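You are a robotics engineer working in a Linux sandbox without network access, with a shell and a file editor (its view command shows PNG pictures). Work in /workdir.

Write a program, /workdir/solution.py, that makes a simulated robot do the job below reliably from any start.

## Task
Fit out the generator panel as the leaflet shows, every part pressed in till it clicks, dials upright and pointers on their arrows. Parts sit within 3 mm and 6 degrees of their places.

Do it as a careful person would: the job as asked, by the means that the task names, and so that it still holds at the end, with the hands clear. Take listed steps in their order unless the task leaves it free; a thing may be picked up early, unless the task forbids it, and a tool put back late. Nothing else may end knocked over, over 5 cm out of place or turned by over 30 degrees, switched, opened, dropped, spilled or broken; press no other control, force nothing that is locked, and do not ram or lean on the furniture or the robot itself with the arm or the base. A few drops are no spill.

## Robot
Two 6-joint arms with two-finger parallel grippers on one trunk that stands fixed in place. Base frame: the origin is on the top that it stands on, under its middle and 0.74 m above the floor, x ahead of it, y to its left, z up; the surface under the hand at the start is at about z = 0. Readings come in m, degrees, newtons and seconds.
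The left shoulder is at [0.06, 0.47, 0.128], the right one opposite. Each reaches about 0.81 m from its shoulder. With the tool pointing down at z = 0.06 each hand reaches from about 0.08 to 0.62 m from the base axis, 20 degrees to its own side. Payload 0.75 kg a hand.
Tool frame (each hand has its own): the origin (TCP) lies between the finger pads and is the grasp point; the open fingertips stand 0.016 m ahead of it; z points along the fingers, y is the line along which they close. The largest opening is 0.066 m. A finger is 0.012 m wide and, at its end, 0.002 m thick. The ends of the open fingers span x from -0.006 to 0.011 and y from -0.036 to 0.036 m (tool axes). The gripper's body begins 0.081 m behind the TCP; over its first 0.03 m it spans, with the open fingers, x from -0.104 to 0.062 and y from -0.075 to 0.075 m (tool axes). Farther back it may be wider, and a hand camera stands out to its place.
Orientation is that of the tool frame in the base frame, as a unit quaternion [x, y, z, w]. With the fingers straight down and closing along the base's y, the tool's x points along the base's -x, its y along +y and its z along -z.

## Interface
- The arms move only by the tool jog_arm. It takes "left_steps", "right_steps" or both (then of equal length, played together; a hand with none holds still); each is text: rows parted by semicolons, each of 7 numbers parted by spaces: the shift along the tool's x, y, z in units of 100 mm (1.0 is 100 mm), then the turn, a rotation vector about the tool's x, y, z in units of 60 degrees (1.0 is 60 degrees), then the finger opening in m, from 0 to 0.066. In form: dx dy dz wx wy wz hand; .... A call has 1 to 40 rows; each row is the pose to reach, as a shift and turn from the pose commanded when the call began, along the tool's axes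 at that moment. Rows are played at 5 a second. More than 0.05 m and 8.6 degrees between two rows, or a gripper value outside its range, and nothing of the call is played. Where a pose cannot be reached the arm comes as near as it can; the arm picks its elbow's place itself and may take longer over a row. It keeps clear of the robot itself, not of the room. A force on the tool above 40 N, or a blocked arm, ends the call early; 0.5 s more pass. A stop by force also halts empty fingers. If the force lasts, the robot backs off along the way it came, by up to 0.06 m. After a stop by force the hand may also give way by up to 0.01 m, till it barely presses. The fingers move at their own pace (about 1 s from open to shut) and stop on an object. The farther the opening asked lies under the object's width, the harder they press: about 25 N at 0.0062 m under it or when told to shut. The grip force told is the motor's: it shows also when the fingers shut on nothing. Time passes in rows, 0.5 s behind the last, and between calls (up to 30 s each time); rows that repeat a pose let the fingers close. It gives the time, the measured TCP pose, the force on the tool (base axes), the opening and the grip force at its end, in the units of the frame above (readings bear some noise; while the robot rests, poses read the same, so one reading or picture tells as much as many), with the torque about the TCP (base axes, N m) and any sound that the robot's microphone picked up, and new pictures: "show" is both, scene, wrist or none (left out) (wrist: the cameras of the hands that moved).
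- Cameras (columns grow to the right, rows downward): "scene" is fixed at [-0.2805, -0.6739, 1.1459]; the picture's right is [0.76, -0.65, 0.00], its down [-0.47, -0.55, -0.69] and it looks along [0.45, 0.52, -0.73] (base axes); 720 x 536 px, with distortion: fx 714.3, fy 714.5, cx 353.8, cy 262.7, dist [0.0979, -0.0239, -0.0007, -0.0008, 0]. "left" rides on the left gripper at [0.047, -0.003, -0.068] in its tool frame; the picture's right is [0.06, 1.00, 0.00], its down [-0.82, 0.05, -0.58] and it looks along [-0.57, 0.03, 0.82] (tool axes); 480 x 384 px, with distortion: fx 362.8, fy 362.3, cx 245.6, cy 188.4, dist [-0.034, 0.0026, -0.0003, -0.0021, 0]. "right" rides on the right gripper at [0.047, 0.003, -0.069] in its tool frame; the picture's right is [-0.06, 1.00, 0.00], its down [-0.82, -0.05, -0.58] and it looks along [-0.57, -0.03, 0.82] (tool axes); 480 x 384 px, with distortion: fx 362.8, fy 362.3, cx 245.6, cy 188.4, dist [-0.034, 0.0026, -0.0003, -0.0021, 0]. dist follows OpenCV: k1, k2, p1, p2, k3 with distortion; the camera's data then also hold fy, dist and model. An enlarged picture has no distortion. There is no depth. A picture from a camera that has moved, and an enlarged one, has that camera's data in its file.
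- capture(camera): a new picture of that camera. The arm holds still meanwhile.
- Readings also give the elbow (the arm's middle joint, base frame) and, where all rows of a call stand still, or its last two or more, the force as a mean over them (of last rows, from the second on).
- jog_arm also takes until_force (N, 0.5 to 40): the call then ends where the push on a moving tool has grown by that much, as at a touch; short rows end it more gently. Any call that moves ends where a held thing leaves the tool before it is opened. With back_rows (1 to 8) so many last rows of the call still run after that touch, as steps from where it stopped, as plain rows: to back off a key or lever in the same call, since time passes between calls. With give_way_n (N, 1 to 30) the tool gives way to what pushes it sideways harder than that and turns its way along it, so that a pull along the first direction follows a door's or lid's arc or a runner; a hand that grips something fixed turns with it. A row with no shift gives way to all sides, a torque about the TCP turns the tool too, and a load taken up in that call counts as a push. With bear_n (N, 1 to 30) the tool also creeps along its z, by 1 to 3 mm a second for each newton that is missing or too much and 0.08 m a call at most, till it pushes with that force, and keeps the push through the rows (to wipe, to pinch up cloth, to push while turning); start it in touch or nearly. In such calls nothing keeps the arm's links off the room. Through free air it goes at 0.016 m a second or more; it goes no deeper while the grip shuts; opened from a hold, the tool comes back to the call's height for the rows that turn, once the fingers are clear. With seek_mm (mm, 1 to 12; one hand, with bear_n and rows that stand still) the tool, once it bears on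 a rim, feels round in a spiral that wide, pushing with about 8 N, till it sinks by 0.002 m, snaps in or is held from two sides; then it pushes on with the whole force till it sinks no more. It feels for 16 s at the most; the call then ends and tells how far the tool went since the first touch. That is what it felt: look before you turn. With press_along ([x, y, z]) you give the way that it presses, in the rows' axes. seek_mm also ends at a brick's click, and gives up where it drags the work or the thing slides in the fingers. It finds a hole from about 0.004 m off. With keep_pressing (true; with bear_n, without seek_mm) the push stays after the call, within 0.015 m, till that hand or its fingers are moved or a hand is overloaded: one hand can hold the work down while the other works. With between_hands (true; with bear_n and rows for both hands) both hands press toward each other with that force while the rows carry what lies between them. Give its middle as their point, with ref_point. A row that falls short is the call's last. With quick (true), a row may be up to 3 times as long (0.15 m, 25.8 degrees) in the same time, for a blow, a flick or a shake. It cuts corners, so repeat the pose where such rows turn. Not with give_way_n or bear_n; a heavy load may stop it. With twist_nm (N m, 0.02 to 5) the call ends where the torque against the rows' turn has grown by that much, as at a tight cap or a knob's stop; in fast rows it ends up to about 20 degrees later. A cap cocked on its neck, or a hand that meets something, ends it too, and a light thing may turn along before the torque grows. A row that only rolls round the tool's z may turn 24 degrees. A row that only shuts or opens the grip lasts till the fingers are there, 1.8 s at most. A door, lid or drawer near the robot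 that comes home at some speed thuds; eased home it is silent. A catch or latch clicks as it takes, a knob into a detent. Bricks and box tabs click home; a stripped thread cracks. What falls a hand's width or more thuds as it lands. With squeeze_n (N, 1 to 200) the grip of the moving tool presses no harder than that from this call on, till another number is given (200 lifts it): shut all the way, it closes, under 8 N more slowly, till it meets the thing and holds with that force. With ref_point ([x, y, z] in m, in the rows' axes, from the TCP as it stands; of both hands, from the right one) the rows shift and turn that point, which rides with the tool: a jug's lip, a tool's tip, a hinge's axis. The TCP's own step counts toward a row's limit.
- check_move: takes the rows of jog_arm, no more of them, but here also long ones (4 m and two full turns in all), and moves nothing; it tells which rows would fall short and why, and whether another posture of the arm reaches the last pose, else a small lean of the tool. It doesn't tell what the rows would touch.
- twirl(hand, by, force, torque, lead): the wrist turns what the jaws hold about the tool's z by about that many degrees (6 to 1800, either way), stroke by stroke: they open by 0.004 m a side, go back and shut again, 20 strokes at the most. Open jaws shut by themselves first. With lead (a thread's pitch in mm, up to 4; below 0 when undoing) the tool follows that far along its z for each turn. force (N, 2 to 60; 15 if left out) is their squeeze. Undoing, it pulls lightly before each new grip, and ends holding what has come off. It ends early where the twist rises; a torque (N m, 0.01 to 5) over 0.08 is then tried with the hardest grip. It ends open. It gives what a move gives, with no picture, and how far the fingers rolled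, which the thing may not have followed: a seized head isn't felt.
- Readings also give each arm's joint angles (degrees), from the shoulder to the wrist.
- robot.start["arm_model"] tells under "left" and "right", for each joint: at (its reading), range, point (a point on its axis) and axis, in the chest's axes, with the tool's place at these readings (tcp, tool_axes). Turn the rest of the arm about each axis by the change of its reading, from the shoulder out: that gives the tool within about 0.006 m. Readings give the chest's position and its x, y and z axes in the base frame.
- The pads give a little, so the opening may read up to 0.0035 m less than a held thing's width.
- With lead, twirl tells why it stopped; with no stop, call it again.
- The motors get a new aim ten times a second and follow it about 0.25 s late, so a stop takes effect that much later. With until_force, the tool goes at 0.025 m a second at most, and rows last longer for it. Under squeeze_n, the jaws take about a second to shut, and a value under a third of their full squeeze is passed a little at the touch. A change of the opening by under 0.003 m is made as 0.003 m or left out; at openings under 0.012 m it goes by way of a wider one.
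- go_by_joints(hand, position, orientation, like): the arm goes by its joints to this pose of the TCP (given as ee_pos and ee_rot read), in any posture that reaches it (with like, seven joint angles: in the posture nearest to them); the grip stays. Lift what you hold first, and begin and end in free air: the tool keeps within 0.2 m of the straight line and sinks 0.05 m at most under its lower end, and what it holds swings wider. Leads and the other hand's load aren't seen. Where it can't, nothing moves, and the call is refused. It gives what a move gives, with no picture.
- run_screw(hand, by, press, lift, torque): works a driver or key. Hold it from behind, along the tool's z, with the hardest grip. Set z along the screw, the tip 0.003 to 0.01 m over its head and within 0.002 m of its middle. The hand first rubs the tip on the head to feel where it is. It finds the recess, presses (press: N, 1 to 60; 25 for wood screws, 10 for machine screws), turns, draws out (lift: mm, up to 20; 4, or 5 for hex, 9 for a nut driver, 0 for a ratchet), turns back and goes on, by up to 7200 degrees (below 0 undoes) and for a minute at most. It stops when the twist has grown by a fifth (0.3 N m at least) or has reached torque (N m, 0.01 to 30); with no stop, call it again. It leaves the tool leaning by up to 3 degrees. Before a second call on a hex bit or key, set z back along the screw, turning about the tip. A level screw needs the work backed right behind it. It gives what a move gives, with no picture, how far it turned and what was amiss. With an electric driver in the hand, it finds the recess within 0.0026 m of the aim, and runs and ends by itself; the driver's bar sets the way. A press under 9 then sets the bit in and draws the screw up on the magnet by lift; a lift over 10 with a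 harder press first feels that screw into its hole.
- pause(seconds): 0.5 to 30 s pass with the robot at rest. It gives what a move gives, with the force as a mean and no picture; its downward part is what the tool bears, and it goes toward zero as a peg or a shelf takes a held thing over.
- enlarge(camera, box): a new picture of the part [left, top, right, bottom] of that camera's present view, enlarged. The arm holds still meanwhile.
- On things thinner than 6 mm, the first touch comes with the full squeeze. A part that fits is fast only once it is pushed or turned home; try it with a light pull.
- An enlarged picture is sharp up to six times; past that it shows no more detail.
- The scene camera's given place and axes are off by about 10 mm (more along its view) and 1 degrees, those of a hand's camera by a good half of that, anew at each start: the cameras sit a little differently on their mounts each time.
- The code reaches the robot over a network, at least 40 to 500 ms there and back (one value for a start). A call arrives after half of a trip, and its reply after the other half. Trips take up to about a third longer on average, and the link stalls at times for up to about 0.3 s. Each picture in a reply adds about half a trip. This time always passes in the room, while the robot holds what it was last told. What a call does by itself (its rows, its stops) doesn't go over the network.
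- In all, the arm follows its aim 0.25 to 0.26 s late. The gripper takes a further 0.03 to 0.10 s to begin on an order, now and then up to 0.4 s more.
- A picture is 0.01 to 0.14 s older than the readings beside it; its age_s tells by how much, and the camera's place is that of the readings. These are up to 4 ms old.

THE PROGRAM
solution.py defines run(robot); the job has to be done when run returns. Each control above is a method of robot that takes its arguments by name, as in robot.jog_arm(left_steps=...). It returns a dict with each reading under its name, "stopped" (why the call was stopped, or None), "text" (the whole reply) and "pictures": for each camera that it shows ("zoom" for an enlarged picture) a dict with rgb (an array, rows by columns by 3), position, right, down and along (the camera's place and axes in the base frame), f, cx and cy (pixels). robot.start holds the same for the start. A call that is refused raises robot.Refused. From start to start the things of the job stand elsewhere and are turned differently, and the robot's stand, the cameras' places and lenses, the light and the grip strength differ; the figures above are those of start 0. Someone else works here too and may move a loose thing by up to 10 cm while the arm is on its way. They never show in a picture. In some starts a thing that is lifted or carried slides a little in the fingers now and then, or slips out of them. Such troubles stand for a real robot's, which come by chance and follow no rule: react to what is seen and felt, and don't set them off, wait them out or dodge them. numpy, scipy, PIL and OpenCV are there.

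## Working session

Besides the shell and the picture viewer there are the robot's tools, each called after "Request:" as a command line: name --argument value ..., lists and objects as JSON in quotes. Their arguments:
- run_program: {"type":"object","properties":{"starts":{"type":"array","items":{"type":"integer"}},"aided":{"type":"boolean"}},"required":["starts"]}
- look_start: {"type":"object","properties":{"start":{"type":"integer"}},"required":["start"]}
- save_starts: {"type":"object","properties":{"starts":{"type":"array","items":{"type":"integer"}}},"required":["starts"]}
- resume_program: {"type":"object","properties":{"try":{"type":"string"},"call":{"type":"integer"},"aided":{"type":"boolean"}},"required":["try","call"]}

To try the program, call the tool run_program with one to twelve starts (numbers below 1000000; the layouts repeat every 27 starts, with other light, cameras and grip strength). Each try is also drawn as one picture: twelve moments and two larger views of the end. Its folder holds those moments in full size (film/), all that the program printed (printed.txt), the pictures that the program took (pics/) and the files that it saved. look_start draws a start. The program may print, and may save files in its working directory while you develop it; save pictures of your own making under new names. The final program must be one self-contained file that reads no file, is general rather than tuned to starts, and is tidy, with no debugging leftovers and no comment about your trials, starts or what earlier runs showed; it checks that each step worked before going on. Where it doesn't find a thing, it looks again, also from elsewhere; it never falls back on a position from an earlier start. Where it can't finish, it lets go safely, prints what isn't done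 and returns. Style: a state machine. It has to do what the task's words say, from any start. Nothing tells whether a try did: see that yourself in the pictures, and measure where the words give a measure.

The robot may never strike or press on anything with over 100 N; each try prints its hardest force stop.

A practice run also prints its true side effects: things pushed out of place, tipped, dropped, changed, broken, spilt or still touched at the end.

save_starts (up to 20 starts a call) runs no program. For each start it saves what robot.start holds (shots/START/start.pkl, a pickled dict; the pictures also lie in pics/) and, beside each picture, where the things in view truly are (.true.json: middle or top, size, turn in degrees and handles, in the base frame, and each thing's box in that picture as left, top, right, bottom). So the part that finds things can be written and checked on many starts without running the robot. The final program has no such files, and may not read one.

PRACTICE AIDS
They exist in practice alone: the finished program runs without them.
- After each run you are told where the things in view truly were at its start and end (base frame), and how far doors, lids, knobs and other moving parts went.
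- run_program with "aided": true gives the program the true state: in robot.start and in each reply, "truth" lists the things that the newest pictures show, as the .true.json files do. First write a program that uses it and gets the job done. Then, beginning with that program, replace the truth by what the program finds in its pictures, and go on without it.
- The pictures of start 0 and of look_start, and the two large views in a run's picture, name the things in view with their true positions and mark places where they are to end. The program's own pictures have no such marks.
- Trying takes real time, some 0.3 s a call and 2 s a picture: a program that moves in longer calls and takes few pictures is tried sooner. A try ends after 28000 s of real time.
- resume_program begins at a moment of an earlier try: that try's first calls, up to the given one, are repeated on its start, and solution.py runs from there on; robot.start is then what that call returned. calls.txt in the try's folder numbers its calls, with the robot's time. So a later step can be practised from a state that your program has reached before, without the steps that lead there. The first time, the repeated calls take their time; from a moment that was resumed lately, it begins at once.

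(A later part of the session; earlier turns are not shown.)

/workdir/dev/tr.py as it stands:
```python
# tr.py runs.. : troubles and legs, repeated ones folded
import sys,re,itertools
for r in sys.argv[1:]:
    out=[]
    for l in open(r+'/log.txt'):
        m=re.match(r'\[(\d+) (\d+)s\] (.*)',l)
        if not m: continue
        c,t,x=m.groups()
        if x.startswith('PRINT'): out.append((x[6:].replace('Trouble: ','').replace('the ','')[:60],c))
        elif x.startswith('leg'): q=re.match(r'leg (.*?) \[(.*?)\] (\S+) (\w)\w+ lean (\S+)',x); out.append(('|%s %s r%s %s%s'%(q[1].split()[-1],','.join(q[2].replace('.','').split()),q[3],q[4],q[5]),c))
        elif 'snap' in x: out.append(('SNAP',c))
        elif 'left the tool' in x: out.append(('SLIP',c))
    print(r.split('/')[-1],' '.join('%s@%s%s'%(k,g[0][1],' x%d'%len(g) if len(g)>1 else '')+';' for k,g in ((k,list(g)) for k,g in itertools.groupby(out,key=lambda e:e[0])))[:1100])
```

```bash
cd /workdir && for s in 14 23; do echo "=== $s"; grep -E "==|Trouble|leg |at grasp|confirm|<|verify" runs/036_start$s/log.txt | awk -F'[[ ]' '$2>=50' | cut -c1-190 | head -60; done
```

```text
=== 14
[101 222s] == choose speed meter cpu 40
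[101 222s] == examine speed meter cpu 40
[104 231s] == pick speed meter cpu 42
[104 231s] leg speed meter [436. 347.  18.] 1.0 left lean -0 roll 0 w 48+16 gap 24.0 None [0. 0. 1.]
[106 235s] confirm share 0.88 paint 0.71 [-0.21  0.49 -0.44 -0.03  0.07  0.05]
[110 240s] at grasp [-0.52  0.48  0.03  0.17  0.37 -0.31]
[115 244s] == insert speed meter cpu 42
[120 256s] PRINT Trouble: TESTDROP [ 3.  1. 53.]
[120 256s] == recover speed meter cpu 42
[123 258s] == choose speed meter cpu 43
[123 258s] == search speed meter cpu 43
[125 260s] == choose speed meter cpu 46
[125 260s] == examine speed meter cpu 46
[127 266s] == pick speed meter cpu 50
[127 266s] leg speed meter [379. 233.  68.] 0.74 left lean -3 roll 0 w 48+16 gap 22.2 [0.38 0.42 0.  ] [0. 0. 1.]
[129 274s] confirm share 0.76 paint 0.64 [-0.52  0.29 -0.96  0.04  0.03 -0.05]
[134 280s]    < jog_arm stopped in row 2 (left hand): the force on the tool passed its limit at 44 N (the readings are from after the stop); the commanded pose is now the measured one
[135 281s] PRINT Trouble: the left arm was halted: stopped in row 2 (left hand): the force on the tool passed its limit at 44 N (the readings are from after the stop); the commanded pose is 
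[135 281s] == recover speed meter cpu 51
[138 284s] == choose speed meter cpu 51
[138 284s] == examine speed meter cpu 51
[140 286s] == pick speed meter cpu 53
[140 286s] leg speed meter [379. 234.  68.] 0.74 left lean -7 roll -0 w 48+16 gap 22.2 [0.38 0.33 0.  ] [0. 0. 1.]
[142 290s] confirm share 0.99 paint 0.62 [-0.07 -0.16 -0.42 -0.01  0.    0.27]
[147 296s] at grasp [-0.37 -0.24 -8.05  0.57  0.83 -0.04]
[148 297s]    < jog_arm stopped in row 1 (left hand): the force on the tool passed its limit at 44 N (the readings are from after the stop); the commanded pose is now the measured one
[149 297s] PRINT Trouble: the left arm was halted: stopped in row 1 (left hand): the force on the tool passed its limit at 44 N (the readings are from after the stop); the commanded pose is 
[149 297s] == recover speed meter cpu 54
[152 300s] == choose speed meter cpu 54
[152 300s] == examine speed meter cpu 54
[154 303s] == pick speed meter cpu 56
[154 303s] leg speed meter [379. 236.  68.] 0.74 left lean -7 roll -0 w 48+16 gap 21.6 [0.41 0.36 0.  ] [0. 0. 1.]
[156 308s] confirm share 0.97 paint 0.60 [-0.25 -0.39  0.06  0.01 -0.04 -0.61]
[161 313s] at grasp [-0.3   0.29 -8.44  0.71  0.78 -0.53]
[162 319s] PRINT Trouble: the fingers shut to 64 mm on the speed meter
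[162 319s] == recover speed meter cpu 57
[165 323s] == choose speed meter cpu 57
[165 323s] == examine speed meter cpu 57
[167 324s] == pick speed meter cpu 60
[167 324s] leg speed meter [379. 237.  68.] 0.75 left lean 4 roll 0 w 48+16 gap 22.2 [0.41 0.45 0.  ] [0. 0. 1.]
[169 329s] confirm share 0.77 paint 0.65 [ 0.25 -0.15 -0.29  0.   -0.03 -0.34]
[174 336s] at grasp [ 1.39  1.77  0.96  0.39  0.39 -0.25]
[175 337s] PRINT Trouble: the fingers shut to 60 mm on the speed meter
[175 337s] == recover speed meter cpu 60
[178 341s] == choose speed meter cpu 60
[178 341s] == examine speed meter cpu 60
[183 350s] == pick speed meter cpu 67
[183 350s] leg speed meter [387. 236.  70.] 0.69 left lean -12 roll -0 w 48+16 gap 22.7 [0.41 0.42 0.  ] [0. 0. 1.]
[185 358s] confirm share 0.89 paint 0.56 [-0.79 -0.06 -0.09  0.01 -0.02 -0.97]
[189 363s] at grasp [-0.83 -0.58 -0.14 -0.2  -0.03 -0.43]
[190 364s] PRINT Trouble: the fingers shut to 58 mm on the speed meter
[190 364s] == recover speed meter cpu 67
[193 368s] == choose speed meter cpu 67
[193 368s] == examine speed meter cpu 67
[197 376s] == pick speed meter cpu 73
[197 376s] leg speed meter [377. 234.  67.] 0.75 left lean -1 roll -0 w 48+16 gap 21.9 [0.41 0.36 0.  ] [0. 0. 1.]
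[199 383s] confirm share 0.90 paint 0.65 [ 0.47  0.92 -0.44  0.01  0.02  0.27]
[204 389s] at grasp [-0.48  0.98 -8.49  0.62  0.82 -0.1 ]
[205 394s] PRINT Trouble: the fingers shut to 64 mm on the speed meter
[205 394s] == recover speed meter cpu 74
=== 23
[98 230s] == choose speed meter cpu 39
[98 230s] == examine speed meter cpu 39
[101 236s] == pick speed meter cpu 41
[101 236s] leg speed meter [285. 462.  19.] 1.0 left lean -0 roll 0 w 48+16 gap 24.0 None [0. 0. 1.]
[103 242s] confirm share 0.80 paint 0.93 [ 0.13  0.35 -0.56 -0.07 -0.02  0.36]
[107 247s] at grasp [ 0.49 -0.42  0.1   0.42 -0.2  -0.01]
[112 252s] == insert speed meter cpu 42
[116 258s] PRINT Trouble: TESTDROP [ 7. -1. 50.]
[116 258s] == recover speed meter cpu 42
[119 260s] == choose speed meter cpu 42
[119 260s] == search speed meter cpu 42
[121 263s] == choose speed meter cpu 45
[121 263s] == examine speed meter cpu 45
[123 268s] == pick speed meter cpu 48
[123 268s] leg speed meter [376. 237.  67.] 0.79 left lean 3 roll 0 w 48+16 gap 22.6 [0.44 0.36 0.  ] [0. 0. 1.]
[125 273s] confirm share 0.91 paint 0.68 [-0.01  0.3  -0.04  0.01  0.   -0.13]
[130 280s] at grasp [-0.39  0.01 -7.31  0.4   0.76  0.08]
[131 280s]    < jog_arm stopped in row 1 (left hand): the force on the tool passed its limit at 40 N (the readings are from after the stop); the commanded pose is now the measured one
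[132 281s] PRINT Trouble: the left arm was halted: stopped in row 1 (left hand): the force on the tool passed its limit at 40 N (the readings are from after the stop); the commanded pose is 
[132 281s] == recover speed meter cpu 48
[135 285s] == choose speed meter cpu 48
[135 285s] == examine speed meter cpu 48
[137 287s] == pick speed meter cpu 50
[137 287s] leg speed meter [376. 237.  66.] 0.76 left lean 5 roll -0 w 48+16 gap 19.1 [0.38 0.45 0.  ] [0. 0. 1.]
[139 291s] confirm share 0.76 paint 0.67 [ 0.1  -0.44 -0.38 -0.05 -0.03  0.17]
[144 298s] at grasp [-0.64 -0.27 -6.41  0.33  0.67 -0.56]
[145 299s] PRINT Trouble: the fingers shut to 66 mm on the speed meter
[145 299s] == recover speed meter cpu 51
[148 303s] == choose speed meter cpu 51
[148 303s] == examine speed meter cpu 51
[150 305s] == pick speed meter cpu 53
[150 305s] leg speed meter [377. 236.  68.] 0.79 left lean -3 roll -0 w 48+16 gap 23.1 [0.44 0.36 0.  ] [0. 0. 1.]
[152 309s] confirm share 0.78 paint 0.71 [ 0.05  3.65 -1.17 -0.01 -0.03  0.84]
[157 315s] at grasp [-0.01 -0.1  -6.87  0.42  0.55 -0.02]
[158 321s] PRINT Trouble: the fingers shut to 63 mm on the speed meter
[158 321s] == recover speed meter cpu 53
[161 325s] == choose speed meter cpu 53
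[161 325s] == examine speed meter cpu 53
[163 327s] == pick speed meter cpu 55
[163 327s] leg speed meter [375. 235.  67.] 0.75 left lean -7 roll 0 w 48+16 gap 19.0 [0.26 0.45 0.  ] [0. 0. 1.]
[165 331s] confirm share 0.97 paint 0.69 [ 0.29 -0.15 -0.24  0.02 -0.01  0.06]
[170 338s] at grasp [-0.18 -0.37 -7.59  0.56  0.56  0.4 ]
[171 343s] PRINT Trouble: the fingers shut to 64 mm on the speed meter
[171 343s] == recover speed meter cpu 56
[174 347s] == choose speed meter cpu 56
[174 347s] == examine speed meter cpu 56
[176 349s] == pick speed meter cpu 59
[176 349s] leg speed meter [376. 236.  67.] 0.75 left lean -1 roll -0 w 48+16 gap 19.2 [0.44 0.33 0.  ] [0. 0. 1.]
[178 355s] confirm share 0.91 paint 0.68 [ 0.21  0.   -0.49 -0.01  0.02  0.36]
[183 361s] at grasp [-0.1  -0.02 -7.69  0.76  0.79  0.08]
[184 367s] PRINT Trouble: the fingers shut to 65 mm on the speed meter
[184 367s] == recover speed meter cpu 60
[187 371s] == choose speed meter cpu 60
[187 371s] == examine speed meter cpu 60
[189 373s] == pick speed meter cpu 62
[189 373s] leg speed meter [376. 235.  68.] 0.74 left lean -7 roll -0 w 48+16 gap 19.1 [0.47 0.33 0.  ] [0. 0. 1.]
[191 377s] confirm share 0.95 paint 0.69 [ 0.26 -0.49 -0.42  0.01 -0.01 -0.14]
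[196 384s] at grasp [-0.19 -0.13 -7.65  0.6   0.82  0.28]
[197 385s]    < jog_arm stopped in row 1 (left hand): the force on the tool passed its limit at 43 N (the readings are from after the stop); the commanded pose is now the measured one
[198 386s] PRINT Trouble: the left arm was halted: stopped in row 1 (left hand): the force on the tool passed its limit at 43 N (the readings are from after the stop); the commanded pose is 
```

```bash
cd /workdir && cat src/g_plan.py && cat dev/kk.py && cd dev && python3 kk.py f 036_14:125,127,129,142,156,185 036_23:123,125,139 2>&1 | tail -3
```

```text
from f_arm import *  # build: drop


# ------------------------------------------------------------------ planning

PINCH, TIP = np.array([3.7, 0, 11]) * MM, 5 * MM
FINGER_ROOM, TIGHT_ROOM = 16 * MM, 9 * MM
HEADINGS = np.arange(24) * 15 * DEG
LEAST_LEAN, MOST_LEAN, SOCKET_LEAN = -52, 45, 30
# By how many degrees the hand may be off square to a lying part: round its axis, and round UP.
OFF_SQUARE = np.array([*itertools.product((0, -8, 8, -15, 15, -23, 23, -30, 30), (0, -10, 10, -20, 20))])
UPRIGHT, LYING, INVERTED = range(3)
LEG_COST = 8

# One way to hold a part at rest: the hand's heading from the part's (an index to HEADINGS),
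# its lean in degrees, and a key that is the same wherever the part sits so in the fingers.
Stance = collections.namedtuple('Stance', 'rest offset lean hold')
# Where a held part goes, with the hand's axes there: a spot on the table, or None for its socket.
Landing = collections.namedtuple('Landing', 'spot axis axes')
# One picking up and putting down: the arm, the tool's pose, the part's width between the
# fingers, how much wider they open, and the landing.
Leg = collections.namedtuple('Leg', 'side grasp width spare landing')


def rest_of(pose):
    return UPRIGHT if pose[2, 2] > .8 else INVERTED if pose[2, 2] < -.8 else LYING


def stances(kind):
    """All ways to hold the part: by its sides, its axis at an angle to the fingers, or by its ends."""
    tilt = min(max(kind.lying, 83), 90)
    for angle in range(-175, 181, 5):
        ways = [(LYING, 0, angle + tilt, 0), (LYING, 12, angle - tilt, 0)]
        for offset in range(0, 24, 6 if kind.solid.square else 1):
            ways += [(UPRIGHT, offset, angle, offset if kind.face else 0),
                     (INVERTED, offset, angle % 360 - 180, 0)]
        yield from (Stance(rest, offset, lean, (angle, spin)) for rest, offset, lean, spin in ways
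                    if LEAST_LEAN <= lean <= MOST_LEAN)
    for offset, lean in itertools.product((6, 18), range(-45, 46, 9)):
        yield Stance(LYING, offset, lean, 'ends')


def width_of(kind, stance):
    return kind.solid.height if stance.hold == 'ends' else kind.width


def grasps(kind, stance, pose, axes):
    """Tool poses with these axes that pinch the part, with the fingertips clear of its ground.

    Also gives by how much they had to stay short for that.
    """
    rise = np.abs(axes[..., 2, :])
    tips = rise @ (TIP, width_of(kind, stance) / 2 + 3 * MM, TIP) + 2 * MM
    pinch = kind.middle if stance.hold == 'ends' else kind.pinch
    if stance.rest == UPRIGHT and abs(stance.lean) <= SOCKET_LEAN:
        pinch = np.maximum(pinch, (tips.max() + MM - kind.seat) * UP)
    place = carry(pose, pinch)[0]
    short = np.maximum(carry(pose, kind.solid.rims[0])[:, 2].min() + tips - place[2], 0)
    back = UP - axes[..., 2, 1:2] * axes[..., 1]
    return frame(place + back * (short / back[..., 2])[..., None] - axes @ PINCH, axes), short


def awkwardness(room, arm, tools, opening):
    """The cost of working at these tool poses; infinite where the arm cannot."""
    joints, margins = arm.solve(tools)
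    costs, able = np.full(margins.shape, np.inf), margins > DEG
    gaps = room.clearance(arm.side, joints[able], min(opening, WIDE_OPEN))
    bend = arm.solve(raised(tools[able], 40 * MM))[0][:, 2]
    costs[able] = (np.where(gaps > 1.5 * MM, 10 * np.exp(-gaps / (5 * MM)), np.inf)
                   + 4 * np.exp(-margins[able] / (4 * DEG)) + 3 * (1 + tools[able][:, 2, 2])
                   + 8 * np.exp((11 * DEG - bend) / (14 * DEG)))
    return costs


class Planner:
    """Finds the cheapest chain of legs that ends with the part in its socket."""

    def __init__(self, arms, room, kind, panel, seat, spots, whim):
        self.arms, self.room, self.kind, self.spots, self.whim = arms, room, kind, spots, whim
        self.stances, self.tables = list(stances(kind)), {}
        self.onward = collections.defaultdict(lambda: (np.inf, None))
        last = [stance for stance in self.stances
                if stance.rest == UPRIGHT and abs(stance.lean) <= SOCKET_LEAN]
        tools = np.array([grasps(kind, stance, seat, self.axes(stance, bearing(seat[:3, 0])))[0]
                          for stance in last])
        looks_away = np.mean([~panel.covers(seat[:3, 3] - far * tools[:, :3, 0])
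                              for far in (.04, .06, .08, .1)], 0)
        extras = 2 * looks_away + [(stance.lean / 12) ** 2 for stance in last] + whim(len(last))
        for side, arm in arms.items():
            costs = awkwardness(room, arm, raised(tools, 6 * MM), kind.width + TIGHT_ROOM)
            for stance, tool, cost in zip(last, tools, costs + extras):
                self.offer(side, stance, cost, Landing(None, UP, tool[:3, :3]))

    @staticmethod
    def axes(stance, heading):
        """The hand's axes in this stance, for a part with this heading."""
        return tool_axes(heading + HEADINGS[stance.offset], stance.lean * DEG)

    def offer(self, side, stance, cost, landing):
        if cost < self.onward[side, stance.hold][0]:
            self.onward[side, stance.hold] = cost, landing

    def attitude(self, rest):
        return turn(1, (0, self.kind.lying, 180)[rest] * DEG)

    def table(self, side, stance):
        """The costs of the stance at every spot, for every heading of the part."""
        key = side, stance.rest, stance.lean, stance.hold == 'ends'
        if key not in self.tables:
            pose = self.kind.resting(np.zeros(3), self.attitude(stance.rest))
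            tools = grasps(self.kind, stance, pose, tool_axes(HEADINGS, stance.lean * DEG))[0]
            tools[:, :2, 3] = -(tools[:, :3, :3] @ PINCH)[:, :2]
            self.tables[key] = self.whim(len(self.spots))[:, None] + awkwardness(
                self.room, self.arms[side], frame(self.spots)[:, None] @ tools,
                width_of(self.kind, stance) + FINGER_ROOM)
        return np.roll(self.tables[key], -stance.offset, 1)

    def add_a_stop(self, wanted):
        """Allow one more setting down on the way to the socket, for the wanted holds."""
        ways = [(side, stance) for side in self.arms for stance in self.stances
                if stance.rest != INVERTED]
        resting = np.full((2, len(self.spots), len(HEADINGS)), np.inf)
        for side, stance in filter(lambda way: self.is_handy(way[1]), ways):
            onward = self.onward[side, stance.hold][0] + LEG_COST + 3 * (stance.hold == 'ends')
            if onward < np.inf:
                costs = self.table(side, stance) + onward
                resting[stance.rest] = np.minimum(resting[stance.rest], costs)
        for side, stance in ways:
            if (resting[stance.rest].min() < self.onward[side, stance.hold][0]
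                    and (self.is_handy(stance) or (side, stance.hold) in wanted)):
                costs = self.table(side, stance) + resting[stance.rest]
                self.offer(side, stance, costs.min(), self.landing(stance, costs))

    @staticmethod
    def is_handy(stance):
        """Whether the stance is one of those that are weighed for every stop on the way."""
        angle = stance.lean if stance.hold == 'ends' else stance.hold[0]
        return angle % 15 == 0 or 35 <= abs(angle) <= 50 or 130 <= abs(angle) <= 145

    def landing(self, stance, costs):
        spot, heading = np.unravel_index(costs.argmin(), costs.shape)
        axis = turn(2, HEADINGS[heading]) @ self.attitude(stance.rest)[:, 2]
        return Landing(self.spots[spot], axis, self.axes(stance, HEADINGS[heading]))

    def starts(self, pose):
        """For each arm and hold that can take the part at this pose: the cost and the grasp."""
        kind, rest, options, best = self.kind, rest_of(pose), [], {}
        heading = bearing(pose[:3, 2] if rest == LYING else pose[:3, 0])
        on_panel = carry(pose, kind.middle)[0, 2] > PANEL_TOP
        level = turn(2, heading) @ self.attitude(rest)
        cocked = aligned(level, 2, pose[:3, 2]) @ level.T if on_panel else np.eye(3)
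        for stance in (stance for stance in self.stances if stance.rest == rest):
            round_side = rest == LYING and stance.hold != 'ends' and not kind.solid.square
            rolls, skews = OFF_SQUARE[:None if round_side else 1].T
            spins = turn(2, skews * DEG) @ Rotation.from_rotvec(rolls[:, None] * DEG * pose[:3, 2]).as_matrix()
            tools, shorts = grasps(kind, stance, pose, spins @ cocked @ self.axes(stance, heading))
            extras = np.abs(rolls) / 6 + np.abs(skews) / 2 + 6 * np.maximum(shorts / MM - 3, 0)
            options += [(stance.hold, tool, width_of(kind, stance), extra)
                        for tool, extra in zip(tools, extras)]
        for side, width, spare in itertools.product(
                self.arms, {option[2] for option in options}, (FINGER_ROOM, TIGHT_ROOM)):
            holds, tools, _, extras = zip(*(option for option in options if option[2] == width))
            costs = (awkwardness(self.room, self.arms[side],
                                 raised(np.array(tools), 6 * MM * on_panel), width + spare)
                     + extras + self.whim(len(tools))
                     + 2 * (spare == TIGHT_ROOM) + 3 * (width != kind.width))
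            for hold, tool, cost in zip(holds, tools, costs):
                if cost < best.get((side, hold), [np.inf])[0]:
                    best[side, hold] = cost, tool, width, spare
        return best

    def first_leg(self, pose):
        """The grasp for the part at this pose, and where to take it."""
        starts = self.starts(pose)
        if not starts:
            raise Trouble(f'the fingers cannot get at the {self.kind.name}')
        wanted = sorted(starts, key=lambda key: starts[key][0])[:6]
        for stops in range(5):
            key = min(starts, key=lambda key: starts[key][0] + self.onward[key][0])
            (cost, *grasp), (onward, landing) = starts[key], self.onward[key]
            if cost + onward < (stops + 1) * (LEG_COST + 2) or not len(self.spots):
                break
            self.add_a_stop(wanted)
        if landing is None:
            raise Trouble(f'no way to bring the {self.kind.name} to its place')
        return Leg(key[0], *grasp, landing)

    def refuge(self, side, tool, hold):
        """The nearest landing on the table for a part that is held in whatever way."""
        angle, options = np.arctan2(hold[0, 2], -hold[2, 2]), []
        for stance in self.stances:
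            by_ends = stance.hold == 'ends'
            askew = 0 if by_ends else abs(wrapped(stance.hold[0] * DEG - angle)) / DEG
            if stance.rest != INVERTED and by_ends == (abs(hold[1, 2]) > .7) and askew < 20:
                costs = self.table(side, stance) + 20 * length(self.spots - tool[:3, 3])[:, None]
                options.append((costs.min(initial=np.inf) + askew, stance, costs))
        cost, stance, costs = min(options, key=lambda option: option[0], default=(np.inf,) * 3)
        if cost == np.inf:
            raise Trouble(f'no free spot for the {self.kind.name}')
        return self.landing(stance, costs)
# kk.py run:n,n,.. run:n.. -> zoomed crops round the fingertips (prefix f for the full view)
from kept import *
ims=[];lab=[]; full=sys.argv[1]=='f'; args=sys.argv[1+full:]
for a in args:
    r,ns=a.split(':'); R=Run(glob.glob('/workdir/runs/%s_start%s'%tuple(r.split('_')))[0])
    for n in map(int,ns.split(',')):
        n=min(R.V,key=lambda k:abs(k-n)); im=R.draw(n,1 if full else 2); ims.append(im if full else im[150:510,320:680]); lab.append('%s:%d'%(r,n))
cv2.imwrite('/workdir/v/m.jpg',mont(ims,3 if full else 4,480 if full else 360,384 if full else 360,lab),[cv2.IMWRITE_JPEG_QUALITY,88])
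```

View /workdir/v/m.jpg

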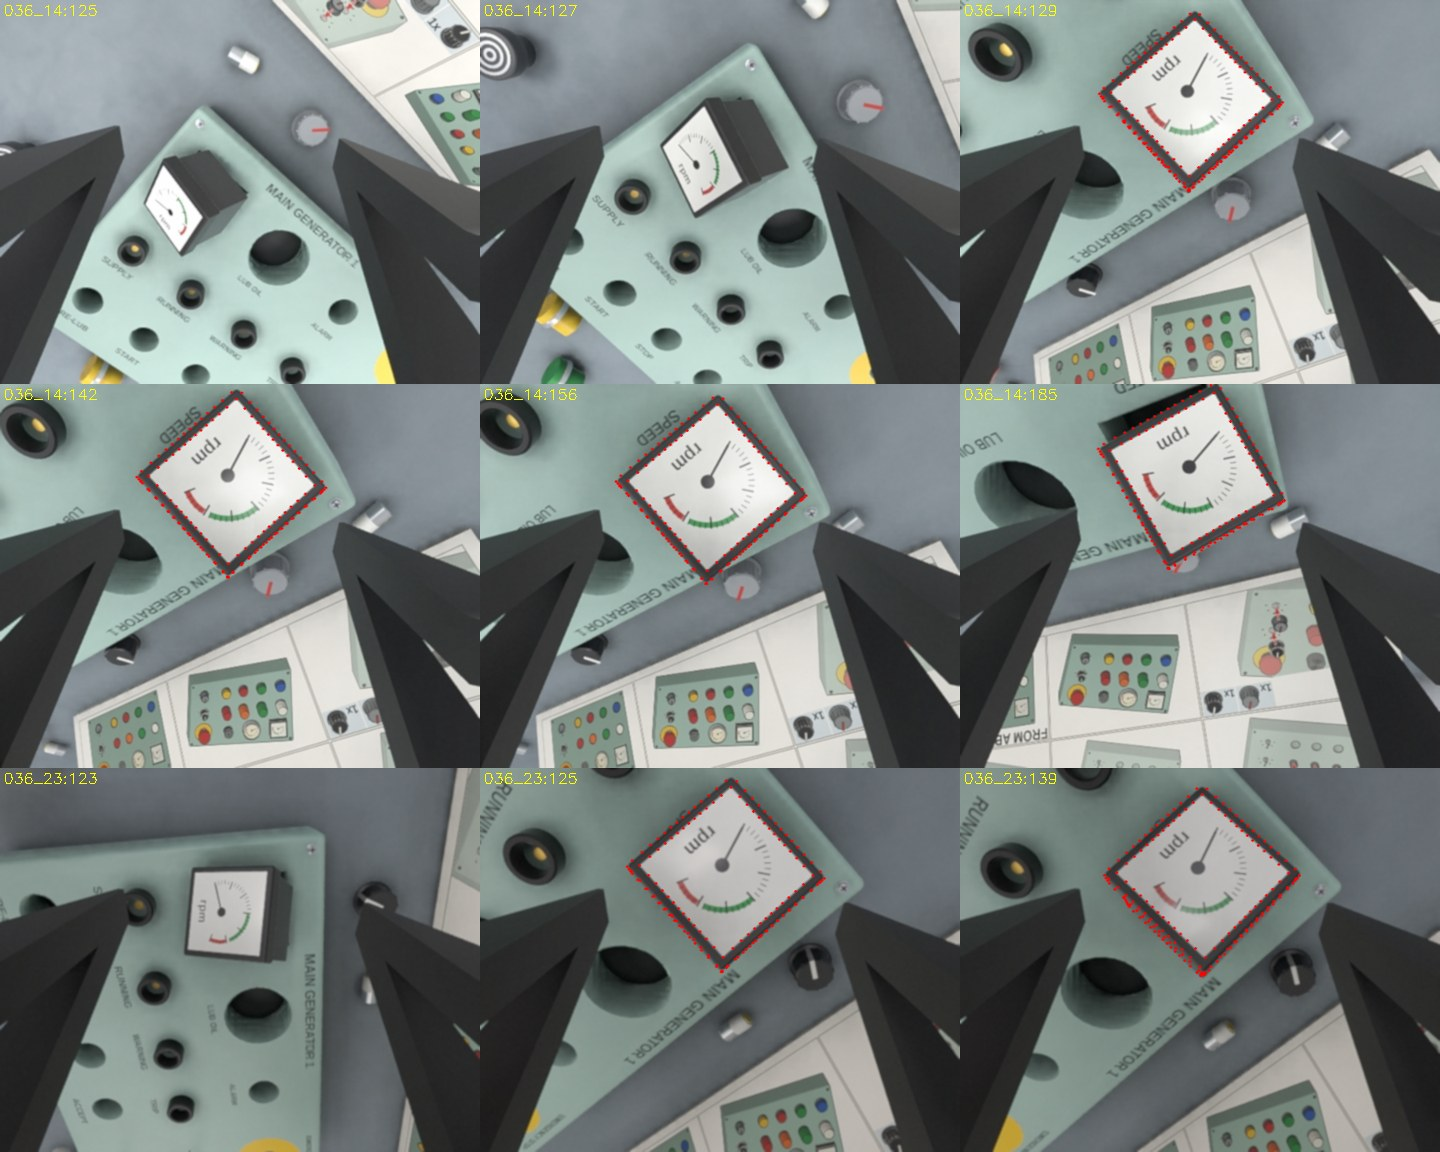

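```bash
cd /workdir && for s in 7; do echo "=== $s"; grep -E "Trouble|leg |at grasp|<|verify" runs/036_start$s/log.txt | awk -F'[[ ]' '$2>=50' | cut -c1-150 | head -50; done; python3 dev/tr.py runs/036_start{3,9,10,11,16,22} | cut -c1-420
```

```text
=== 7
[106 247s] leg speed meter [ 92. 330.  20.] 1.0 left lean 25 roll 0 w 48+16 gap 19.0 None [0. 0. 1.]
[112 255s] at grasp [-0.34 -0.56  0.54 -0.33 -0.14 -0.02]
[122 272s] PRINT Trouble: TESTDROP [ 3.  2. 64.]
[255 579s] PRINT Trouble: the speed meter was not found
[261 591s] leg speed meter [381. 272.  65.] 0.02 left lean 39 roll 0 w 48+16 gap 6.4 [0.44 0.39 0.  ] [0. 0. 1.]
[263 596s] PRINT Trouble: the speed meter does not show where it was
[281 636s] leg speed meter [379. 271.  67.] -0.12 left lean 47 roll -0 w 48+16 gap 0.7 [0.44 0.36 0.  ] [0. 0. 1.]
[287 648s] at grasp [ 0.26  0.31  0.66 -0.05 -0.06  0.16]
[288 650s] PRINT Trouble: the fingers shut to 61 mm on the speed meter
[316 718s] leg speed meter [376. 270.  60.] 0.09 left lean -45 roll -0 w 48+16 gap 2.4 [0.41 0.36 0.  ] [0. 0. 1.]
[324 736s] at grasp [-1.06  2.07 -7.46  0.81  0.5  -0.  ]
[325 737s] PRINT Trouble: the fingers shut to 65 mm on the speed meter
[337 764s] leg speed meter [377. 266.  60.] 0.09 left lean -45 roll -0 w 48+9 gap 2.7 [0.44 0.39 0.  ] [0. 0. 1.]
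[344 780s]    < jog_arm stopped in row 2 (left hand): the force on the tool passed its limit at 42 N (the readings are from after the stop); the comma
[345 781s] PRINT Trouble: the left arm was halted: stopped in row 2 (left hand): the force on the tool passed its limit at 42 N (the readings are from
[363 825s] leg speed meter [378. 261.  74.] 0.21 left lean 33 roll -0 w 48+9 gap 18.3 [0.44 0.36 0.  ] [0. 0. 1.]
[365 832s] PRINT Trouble: the speed meter does not show where it was
[388 889s] leg speed meter [379. 266.  61.] 0.1 left lean 39 roll -0 w 48+16 gap 3.0 [0.26 0.36 0.  ] [0. 0. 1.]
[395 902s]    < jog_arm stopped in row 2 (left hand): the force on the tool passed its limit at 41 N (the readings are from after the stop); the comma
[396 903s] PRINT Trouble: the left arm was halted: stopped in row 2 (left hand): the force on the tool passed its limit at 41 N (the readings are from
[401 909s] leg speed meter [378. 266.  60.] 0.1 left lean -49 roll 0 w 48+16 gap 2.7 [0.14 0.33 0.  ] [0. 0. 1.]
[409 927s]    < jog_arm stopped in row 2 (left hand): the held thing left the tool; the commanded pose is now the measured one
[410 928s] PRINT Trouble: the left arm was halted: stopped in row 2 (left hand): the held thing left the tool; the commanded pose is now the measured 
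[418 942s] leg speed meter [380. 265.  61.] 0.12 left lean -48 roll 0 w 48+16 gap 3.5 [0.14 0.3  0.  ] [0. 0. 1.]
[425 957s] at grasp [ 0.39  0.23 -0.65  0.28  0.15  0.1 ]
[426 958s] PRINT Trouble: the fingers shut to 61 mm on the speed meter
[436 980s] leg speed meter [379. 266.  62.] 0.09 left lean -40 roll -0 w 48+16 gap 4.6 [0.14 0.3  0.  ] [0. 0. 1.]
[444 996s]    < jog_arm stopped in row 2 (left hand): the held thing left the tool; the commanded pose is now the measured one
[445 997s] PRINT Trouble: the left arm was halted: stopped in row 2 (left hand): the held thing left the tool; the commanded pose is now the measured 
[457 1024s] leg speed meter [379. 268.  60.] 0.11 left lean -39 roll 0 w 48+9 gap 3.0 [0.26 0.36 0.  ] [0. 0. 1.]
[465 1041s]    < jog_arm stopped in row 2 (left hand): the force on the tool passed its limit at 40 N (the readings are from after the stop); the comm
[466 1042s] PRINT Trouble: the left arm was halted: stopped in row 2 (left hand): the force on the tool passed its limit at 40 N (the readings are fro
[467 1044s]    < jog_arm stopped in row 3 (left hand): the held thing left the tool; the commanded pose is now the measured one
[468 1044s] PRINT Trouble: the left arm was halted: stopped in row 3 (left hand): the held thing left the tool; the commanded pose is now the measured
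[475 1057s] leg oil gauge [ 564. -197.   15.] 1.0 right lean 15 roll 0 w 52+16 gap 24.0 [ 0.38 -0.06  0.  ] [0. 0. 1.]
[483 1075s] at grasp [-0.34  1.17  0.33 -0.1   0.    0.11]
[500 1094s] leg oil gauge [381. -60.  17.] 1.0 left lean 15 roll 0 w 52+16 gap 20.3 None [0. 0. 1.]
[508 1112s] at grasp [ 1.32 -1.61  5.6  -0.37 -0.36  0.05]
[518 1128s] PRINT Trouble: TESTDROP [-2.  3. 58.]
[529 1150s] leg oil gauge [379. 191.  61.] 0.81 left lean 33 roll 24 w 52+16 gap 12.1 None [0. 0. 1.]
[535 1162s] at grasp [-0.81 -0.35  0.56 -0.03  0.07 -0.05]
[536 1163s] PRINT Trouble: the fingers shut to 44 mm on the oil gauge
[541 1169s] leg oil gauge [381. 191.  61.] 0.81 left lean -27 roll 25 w 52+16 gap 12.4 None [0. 0. 1.]
[548 1183s] at grasp [-0.67 -1.15  1.28 -0.28  0.   -0.07]
[549 1184s] PRINT Trouble: the fingers shut to 44 mm on the oil gauge
[554 1190s] leg oil gauge [381. 192.  60.] 0.8 left lean 3 roll -0 w 52+16 gap 7.4 [0.26 0.42 0.  ] [0. 0. 1.]
[560 1202s] at grasp [-0.15 -0.8  -0.55 -0.04  0.09 -0.07]
[577 1222s] leg oil gauge [263. 420.  19.] 1.0 left lean -0 roll 0 w 52+16 gap 16.6 None [0. 0. 1.]
[584 1236s] at grasp [-0.63  0.91  0.07  0.1  -0.23  0.03]
[604 1261s] == verify oil gauge cpu 304
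036_start3 |meter 553,399,21 r1.0 l15@103; TESTDROP [ -19. -120.   74.]@119; |meter 261,251,72 r1.0 l-5@125; SNAP@150; |gauge 604,-205,20 r1.0 r-20@159; |gauge 230,-120,20 r1.0 l15@182; TESTDROP [-2.  3. 54.]@200; |gauge 378,152,62 r0.74 l-7@207; |gauge 469,417,19 r1.0 l5@233; SNAP@271; |buzzer 262,425,17 r1.0 l-0@278; TESTDROP [-116. -150.   67.]@295; |buzzer 233,197,69 r-1.0 l45@311; |buzzer 412,386,14 r0.21 l-38@3
036_start9 |meter 451,277,19 r1.0 l-0@101; TESTDROP [  83. -151.   74.]@119; |meter 308,208,72 r1.0 l0@129; SNAP@155; |gauge 445,-106,16 r1.0 r-10@162; oil gauge does not show where it was@167; |gauge 440,-108,19 r1.0 r-10@172; TESTDROP [ 0.  1. 61.]@188; |gauge 307,58,62 r0.74 l-8@195; |gauge 349,422,18 r1.0 l-0@221; SNAP@260; |buzzer 509,436,16 r1.0 l5@267; TESTDROP [-1. -1. 51.]@283; |buzzer 261,28,68 r0.19 r-44@3
036_start10 |meter 421,431,19 r1.0 l-0@104; TESTDROP [  0. -10.  59.]@119; |meter 320,225,69 r0.77 l0@126; |meter 271,337,20 r1.0 l5@153; SNAP@179; |gauge 447,-159,19 r1.0 r-30@188; TESTDROP [15. -1. 40.]@203; |gauge 323,154,62 r0.84 l-32@212; SNAP@251; |buzzer 569,414,16 r1.0 l15@259; TESTDROP [ 38. -57.  68.]@274; |buzzer 326,83,60 r0.62 l7@284; |buzzer 262,332,16 r1.0 l-0@308; SNAP@332;
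036_start11 |meter 578,431,19 r1.0 l10@102; TESTDROP [ 2. -4. 65.]@120; |meter 407,6,59 r0.82 r30@127; fingers shut to 40 mm on speed meter@137; |meter 407,5,58 r0.83 r-30@146; fingers shut to 40 mm on speed meter@153; |meter 407,4,58 r0.83 r-30@159; fingers shut to 40 mm on speed meter@168; |meter 407,4,58 r0.82 r-30@174; fingers shut to 40 mm on speed meter@183; |meter 407,4,58 r0.82 l-10@189; |meter 439,302,19 r1.
036_start16 |meter 539,344,20 r1.0 l5@100; TESTDROP [213. -38.  74.]@118; |meter 351,12,72 r1.0 l-5@124; SNAP@163; |gauge 454,-168,16 r1.0 r15@172; |gauge 170,-0,20 r1.0 l10@195; TESTDROP [-1.  5. 54.]@212; |gauge 381,149,63 r0.76 l-6@219; |gauge 319,422,18 r1.0 l-0@244; SNAP@282; |buzzer 389,401,15 r1.0 l-0@289; TESTDROP [-10. -97.  66.]@307; |buzzer 288,88,68 r1.0 l0@322; SNAP@349;
036_start22 |meter 451,368,19 r1.0 l-0@98; TESTDROP [ 1. -1. 50.]@114; |meter 345,262,70 r0.69 l-6@121; fingers shut to 64 mm on speed meter@129; |meter 346,264,72 r0.55 l12@136; |meter 382,359,19 r1.0 l5@160; SNAP@184; |gauge 575,-220,17 r1.0 r20@193; |gauge 439,29,20 r1.0 l5@214; TESTDROP [-2. -4. 59.]@232; |gauge 348,181,60 r0.78 l1@239; |gauge 410,362,18 r1.0 l5@264; SNAP@301; |buzzer 276,343,16 r1.0 l-0@308; TES
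```

```bash
cd /workdir && cat src/a_geometry.py src/e_room.py
```

```text
"""Fits out the generator panel with two arms, guided by the cameras.

Lengths are in metres and angles in radians, unless a table says millimetres.
"""
import collections
import functools
import itertools

import cv2
import numpy as np
from scipy.optimize import least_squares, linear_sum_assignment
from scipy.spatial.transform import Rotation

MM = 0.001
DEG = np.pi / 180
UP = np.array([0, 0, 1.])


class Trouble(Exception):
    """A step did not work; the message tells what was seen or felt."""


# ------------------------------------------------------------------ geometry

def turn(axis, angle):
    """Rotation matrices about the coordinate axis 0, 1 or 2."""
    angle = np.asarray(angle, float)
    i, j = (axis + 1) % 3, (axis + 2) % 3
    matrix = np.zeros(angle.shape + (3, 3))
    matrix[..., axis, axis] = 1
    matrix[..., i, i] = matrix[..., j, j] = np.cos(angle)
    matrix[..., j, i] = np.sin(angle)
    matrix[..., i, j] = -np.sin(angle)
    return matrix


def frame(place=(0, 0, 0), axes=np.eye(3)):
    """Poses as 4 x 4 matrices."""
    place = np.asarray(place, float)
    pose = np.zeros(np.broadcast_shapes(place.shape[:-1], axes.shape[:-2]) + (4, 4))
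    pose[..., :3, :3], pose[..., :3, 3], pose[..., 3, 3] = axes, place, 1
    return pose


def carry(pose, points):
    """Points given in a frame, in the axes that the frame stands in."""
    return points @ np.swapaxes(pose[..., :3, :3], -1, -2) + pose[..., None, :3, 3]


def nudged(pose, change):
    """The pose shifted by change[:3] and turned about its origin by change[3:]."""
    return frame(pose[..., :3, 3] + change[..., :3],
                 Rotation.from_rotvec(change[..., 3:]).as_matrix() @ pose[..., :3, :3])


def change_to(goal, pose):
    """The change by which `nudged` takes the pose to the goal."""
    spin = Rotation.from_matrix(goal[..., :3, :3] @ np.swapaxes(pose[..., :3, :3], -1, -2))
    return np.concatenate([goal[..., :3, 3] - pose[..., :3, 3], spin.as_rotvec()], -1)


def raised(pose, height):
    return frame((0, 0, height)) @ pose


def swing(start, goal):
    """The least turn, as a rotation vector, that takes one direction to the other."""
    normal = np.cross(start, goal)
    return unit(normal) * np.arctan2(length(normal), start @ goal)


def aligned(axes, number, direction):
    """The axes turned the least way that puts the one with this number along the direction."""
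    return Rotation.from_rotvec(swing(axes[:, number], direction)).as_matrix() @ axes


def length(vectors):
    return np.linalg.norm(vectors, axis=-1)


def unit(vectors):
    return vectors / np.maximum(length(vectors), 1e-12)[..., None]


def bearing(vector):
    return np.arctan2(vector[..., 1], vector[..., 0])


def wrapped(angle):
    return (angle + np.pi) % (2 * np.pi) - np.pi


def circle(count):
    angles = (np.arange(count) + .5) * 2 * np.pi / count
    return np.c_[np.cos(angles), np.sin(angles), np.zeros(count)]


def spiral(radius, count):
    """Level shifts that circle twice, out to the radius and back to the middle."""
    shares = np.arange(1, count + 1) / count
    return radius * np.sqrt(4 * shares * (1 - shares))[:, None] * turn(2, 4 * np.pi * shares)[..., 0]


inverse = np.linalg.inv


# ---------------------------------------------------------------- kinematics

SHOULDER = {'left': np.array([.06, .47, .128]), 'right': np.array([.06, -.47, .128])}
UPPER_ARM, FOREARM, HAND = np.array([.05955, 0, .3]), .3, .1998
# The least and the greatest reading of each joint that keeps the arm off the robot's body.
LIMITS = {side: np.array([(least, -95, 15, -125, 12, -168), (most, 67, 160, 125, 122, 168)]) * DEG
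          for side, least, most in (('left', -76.5, 63.5), ('right', -63.5, 76.5))}
MOST_FOLD = 232 * DEG  # of elbow and wrist together, or the hand would meet the upper arm


def tool_axes(heading, lean=0.):
    """Fingers down, camera looking toward the heading; a lean turns the camera downward."""
    return turn(2, heading) @ turn(1, np.pi + np.asarray(lean))


def links(side, joints):
    """The tool's pose, the elbow and the wrist at these joint angles."""
    waist, shoulder, bend, roll, pitch, twist = np.moveaxis(joints, -1, 0)
    upper = turn(2, waist) @ turn(1, shoulder)
    fore = upper @ turn(1, bend)
    hand = fore @ turn(2, roll) @ turn(1, pitch) @ turn(2, twist)
    elbow = SHOULDER[side] + upper @ UPPER_ARM
    wrist = elbow + FOREARM * fore[..., 2]
    return frame(wrist + HAND * hand[..., 2], hand), elbow, wrist


def joints_for(side, tool):
    """Joint angles for tool poses."""
    reach = tool[..., :3, 3] - HAND * tool[..., :3, 2] - SHOULDER[side]
    upper, crook = length(UPPER_ARM), np.arctan2(UPPER_ARM[0], UPPER_ARM[2])
    cosine = (length(reach) ** 2 - upper ** 2 - FOREARM ** 2) / (2 * upper * FOREARM)
    fold = np.arccos(np.clip(cosine, -1, 1))
    slope = (np.arctan2(length(reach[..., :2]), reach[..., 2])
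             - np.arctan2(FOREARM * np.sin(fold), upper + FOREARM * np.cos(fold)))
    waist = bearing(reach)
    hand = turn(1, -slope - fold) @ turn(2, -waist) @ tool[..., :3, :3]
    return np.stack([waist, slope - crook, fold + crook, bearing(hand[..., 2]),
                     np.arccos(np.clip(hand[..., 2, 2], -1, 1)),
                     np.arctan2(hand[..., 2, 1], -hand[..., 2, 0])], -1)
from d_parts import *  # build: drop


# ---------------------------------------------------------------------- room

CELL = 2.5 * MM
CORNER = np.array([-.16, -.72])
PLACES = np.stack(np.broadcast_arrays(CORNER[0] + CELL * np.arange(400)[:, None],
                                      CORNER[1] + CELL * np.arange(600), 0.), -1).astype(np.float32)
LEVELS = np.r_[0:156:4, 156:420:12] * MM
FARTHEST = 70 * MM
CLUTTER_TOP = 80 * MM
BOARDS_FROM, BOARD_SLOPE, BOARD_TOP = .46, 1.95, .275

# Balls that make up the hand: x, y, z in the tool frame and radius, in mm. A finger's lie along
# its edges, at several distances from its tip, with y from its pad. The body's include a margin.
FINGER_BALLS = np.array([
    (3.7 + across * (4 + widening * back), 1 + thickening * back, 16 - back, 1.2 + .06 * back)
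    for back in (1, 8, 16, 25, 34, 43, 53, 65) for across, widening, thickening in (
        (-1, .31, .14), (1, .31, .14), (-1, .14, .38), (0, 0, .38), (1, .14, .38))]) * MM
BODY_BALLS = np.array(
    [(x, y, z, 7) for x, z in ((-12, -74), (21, -74), (29, -91)) for y in range(-72, 73, 16)]
    + [(-12, y, -95, 7) for y in (-73, 73)]
    + [(x, y, z, 7) for x, z in ((-102, -95), (-114, -116), (-76, -106), (-76, -130))
       for y in (-19, 19)]
    + [(51, 0, -76, 14), (-15, 0, -115, 36), (-6, 0, -160, 42), (0, 0, -200, 46)]) * MM
FOREARM_RADIUS = 45 * MM
NO_LOAD = np.zeros((0, 4))


@functools.cache
def mounts():
    """The heights of the robot's own feet and post."""
    heights = np.where(length(PLACES[..., :2]) < 52 * MM, .05, 0)
    heights[length(PLACES[..., :2]) < 36 * MM] = LEVELS[-1]
    for shoulder in SHOULDER.values():
        away = PLACES[..., :2] - shoulder[:2]
        heights[(away[..., 0] < 0) & (np.abs(away[..., 1]) < .055)] = .08
        heights[length(away) < .105] = .156
    return heights


def cells(points):
    """The map's row and column at each point."""
    index = ((points[..., :2] - CORNER) / CELL + .5).astype(int)
    return tuple(np.clip(index[..., k], 0, PLACES.shape[k] - 1) for k in (0, 1))


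def stamp(heights, points):
    """Raise the map under the convex body round these points to its top."""
    mask = np.zeros(heights.shape, np.uint8)
    cv2.fillConvexPoly(mask, cv2.convexHull(np.stack(cells(points)[::-1], -1).astype(np.int32)), 1)
    np.maximum(heights, mask * points[:, 2].max(), out=heights)


class Clutter:
    """The heights of the things that are not the job's, carved out by the sight of bare table."""

    def __init__(self):
        self.upper_bound = np.full(PLACES.shape[:2], CLUTTER_TOP, np.float32)
        self.seen, self.paper = np.zeros((2, *PLACES.shape[:2]), bool)

    def carve(self, view, bare, white):
        def mapped(mask, level):
            grid = np.c_[(0, CELL, 0), (CELL, 0, 0), np.r_[CORNER, level] - view.eye]
            return cv2.warpPerspective(np.uint8(mask), camera @ grid, PLACES.shape[1::-1],
                                       flags=cv2.INTER_NEAREST | cv2.WARP_INVERSE_MAP) > 0

        camera = np.c_[np.eye(3, 2) * view.focal, np.r_[view.centre, 1]] @ view.pose[:3, :3].T
        self.seen |= mapped(view.clear, 0)
        self.paper |= mapped(white * view.clear, 0)
        for level in np.arange(0, CLUTTER_TOP, 8 * MM):
            free = mapped(bare, level)
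            self.upper_bound[free] = np.minimum(self.upper_bound[free], level)

    def heights(self):
        """The map of heights. What is large, at the back and white or unseen is a leaning leaflet."""
        taken = np.uint8(self.upper_bound > 0)
        paper = cv2.morphologyEx(taken * (self.paper | ~self.seen), cv2.MORPH_CLOSE, np.ones((31, 31)))
        boards = opened(taken * cv2.dilate(paper, disc(7)), (13, 25))
        behind = np.maximum.accumulate(boards * (PLACES[..., 0] > BOARDS_FROM), axis=0).cumsum(0) * CELL
        things = self.upper_bound * opened(taken * (behind == 0), 3)
        heights = np.maximum(things, np.minimum(behind * BOARD_SLOPE, BOARD_TOP))
        return np.maximum(cv2.dilate(heights, disc(3)), mounts())


class Room:
    """Tells how far places and arms are from what stands on the table."""

    def __init__(self, heights):
        flat = [cv2.distanceTransform(np.uint8(heights < level + .5 * MM), cv2.DIST_L2, 5)
                for level in LEVELS]
        flat = [np.clip((layer - .5) * np.float32(CELL), 0, FARTHEST) ** 2 for layer in flat]
        self.gaps = np.empty((len(LEVELS),) + heights.shape, np.uint8)
        for k, level in enumerate(LEVELS):
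            nearest = flat[k].copy()
            for under in range(k):
                rise = np.float32(level - LEVELS[under + 1])
                if rise < FARTHEST:
                    np.minimum(nearest, flat[under] + rise ** 2, out=nearest)
            self.gaps[k] = np.sqrt(nearest) / MM + .5

    def gap(self, points):
        level = np.interp(points[..., 2], LEVELS[:-1], np.arange(len(LEVELS) - 1))
        under, cell = level.astype(int), cells(points)
        low, high = self.gaps[(under, *cell)], self.gaps[(under + 1, *cell)]
        return (low + (level - under) * (high - low)) * MM

    def clearance(self, side, joints, opening, load=NO_LOAD):
        """How near the arm, with a load of balls in its hand, comes to anything."""
        tool, elbow, wrist = links(side, joints)
        finger = FINGER_BALLS + (0, opening / 2, 0, 0)
        balls = np.vstack([BODY_BALLS, finger, finger * (1, -1, 1, 1), load])
        centres = carry(tool, balls[:, :3])
        nearest = (self.gap(centres) - balls[:, 3]).min(-1)
        table = (centres[..., :len(BODY_BALLS), 2] - BODY_BALLS[:, 3]).min(-1)
        forearm = wrist[..., None, :] + np.c_[[.2, .4, .6]] * (elbow - wrist)[..., None, :]
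        return np.min([nearest, table, self.gap(forearm).min(-1) - FOREARM_RADIUS], 0)


def densely(path, step=1.5 * DEG):
    """The path through joint space, filled in."""
    pieces = [np.linspace(a, b, 2 + int(np.abs(b - a).max() / step))[1:]
              for a, b in zip(path, path[1:])]
    return np.vstack([path[0]] + pieces)


def aloft(arm, joints, height, reach):
    """The nearest posture with the tool at least that high and at most that far out."""
    tool = links(arm.side, joints)[0]
    tool[2, 3] = max(tool[2, 3], height)
    out = (tool[:3, 3] - SHOULDER[arm.side]) * (1, 1, 0)
    ins = max(0, length(out) - reach) + np.arange(0, .15, .01)
    options, margins = arm.solve(frame(-ins[:, None] * unit(out)) @ tool)
    usable = (margins > 0) & (np.abs(options - joints).max(1) < 80 * DEG)
    return options[usable.argmax()] if usable.any() else joints


def route(room, arm, goal):
    """A short way through joint space that keeps clear of everything."""
    side, start, opening = arm.side, arm.joints, max(arm.grip, arm.opening)
    ways = [[start, goal]] + [
        [start, aloft(arm, start, height, reach), aloft(arm, goal, height, reach), goal]
        for reach in (.6, .42, .3) for height in (.09, .12, .16, .21, .27)]
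    best = -np.inf, None
    for way in ways:
        path = densely(way)
        gaps = room.clearance(side, path, opening, arm.load)
        tips = links(side, path)[0][:, :3, 3]
        wanted = np.minimum.reduce([np.full(len(path), 25 * MM)] + [
            gaps[end] - 3 * MM + .12 * length(tips - tips[end]) for end in (0, -1)])
        shortfall = min((gaps - wanted).min(), tips[:, 2].min() - tips[[0, -1], 2].min() + .01)
        if shortfall >= 0:
            return way
        if shortfall > best[0] and gaps.min() >= min(gaps[0], gaps[-1], 8 * MM) - 2 * MM:
            best = shortfall, way
    if best[1] is None:
        raise Trouble(f'no free way for the {side} arm')
    return best[1]
```

```bash
cd /workdir/dev && python3 kk.py f 036_7:127,261,263,281,283,316,318,395,420 2>&1 | tail -3; grep -E "study|confirm" ../runs/036_start7/log.txt | awk -F'[[ ]' '$2>=122&&$2<340' | grep -E "meter|confirm" | sed -E "s/\('[^s][^)]*\),? ?//g" | cut -c1-150 | head -30
```

```text
[127 276s] study left [('speed meter', 0.38, 0.1), ]
[129 282s] study left [('speed meter', 0.41, 0.1), ]
[151 339s] study left [('speed meter', 0.22, 0.7)]
[153 343s] study left [('speed meter', 0.31, -0.1)]
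[204 466s] study right [('speed meter', 0.2, 0.1)]
[259 586s] study left [('speed meter', 0.34, -0.0), ]
[261 591s] study left [('speed meter', 0.32, 0.0), ]
[263 596s] confirm share 0.37 paint 0.33 [ 0.06 -4.6  -0.43  0.03  0.   -1.7 ]
[268 602s] study left [('speed meter', 0.34, -0.1)]
[270 607s] study left [('speed meter', 0.58, 0.1)]
[272 614s] study left [('speed meter', 0.34, 0.7)]
[277 627s] study left [('speed meter', 0.31, 0.0)]
[279 631s] study left [('speed meter', 0.35, -0.0)]
[281 636s] study left [('speed meter', 0.32, -0.1)]
[283 643s] confirm share 0.49 paint 0.37 [-2.86 -3.09  0.26 -0.01 -0.03  0.58]
[295 661s] study left [('speed meter', 0.43, 0.1)]
[307 691s] study left [('speed meter', 0.35, 0.1)]
[311 701s] study left [('speed meter', 0.46, 0.1)]
[316 718s] study left [('speed meter', 0.41, 0.1)]
[319 729s] confirm share 0.59 paint 0.11 [ 1.5  -0.74  1.32  0.06 -0.04 -1.73]
[337 764s] study left [('speed meter', 0.46, 0.1)]
```

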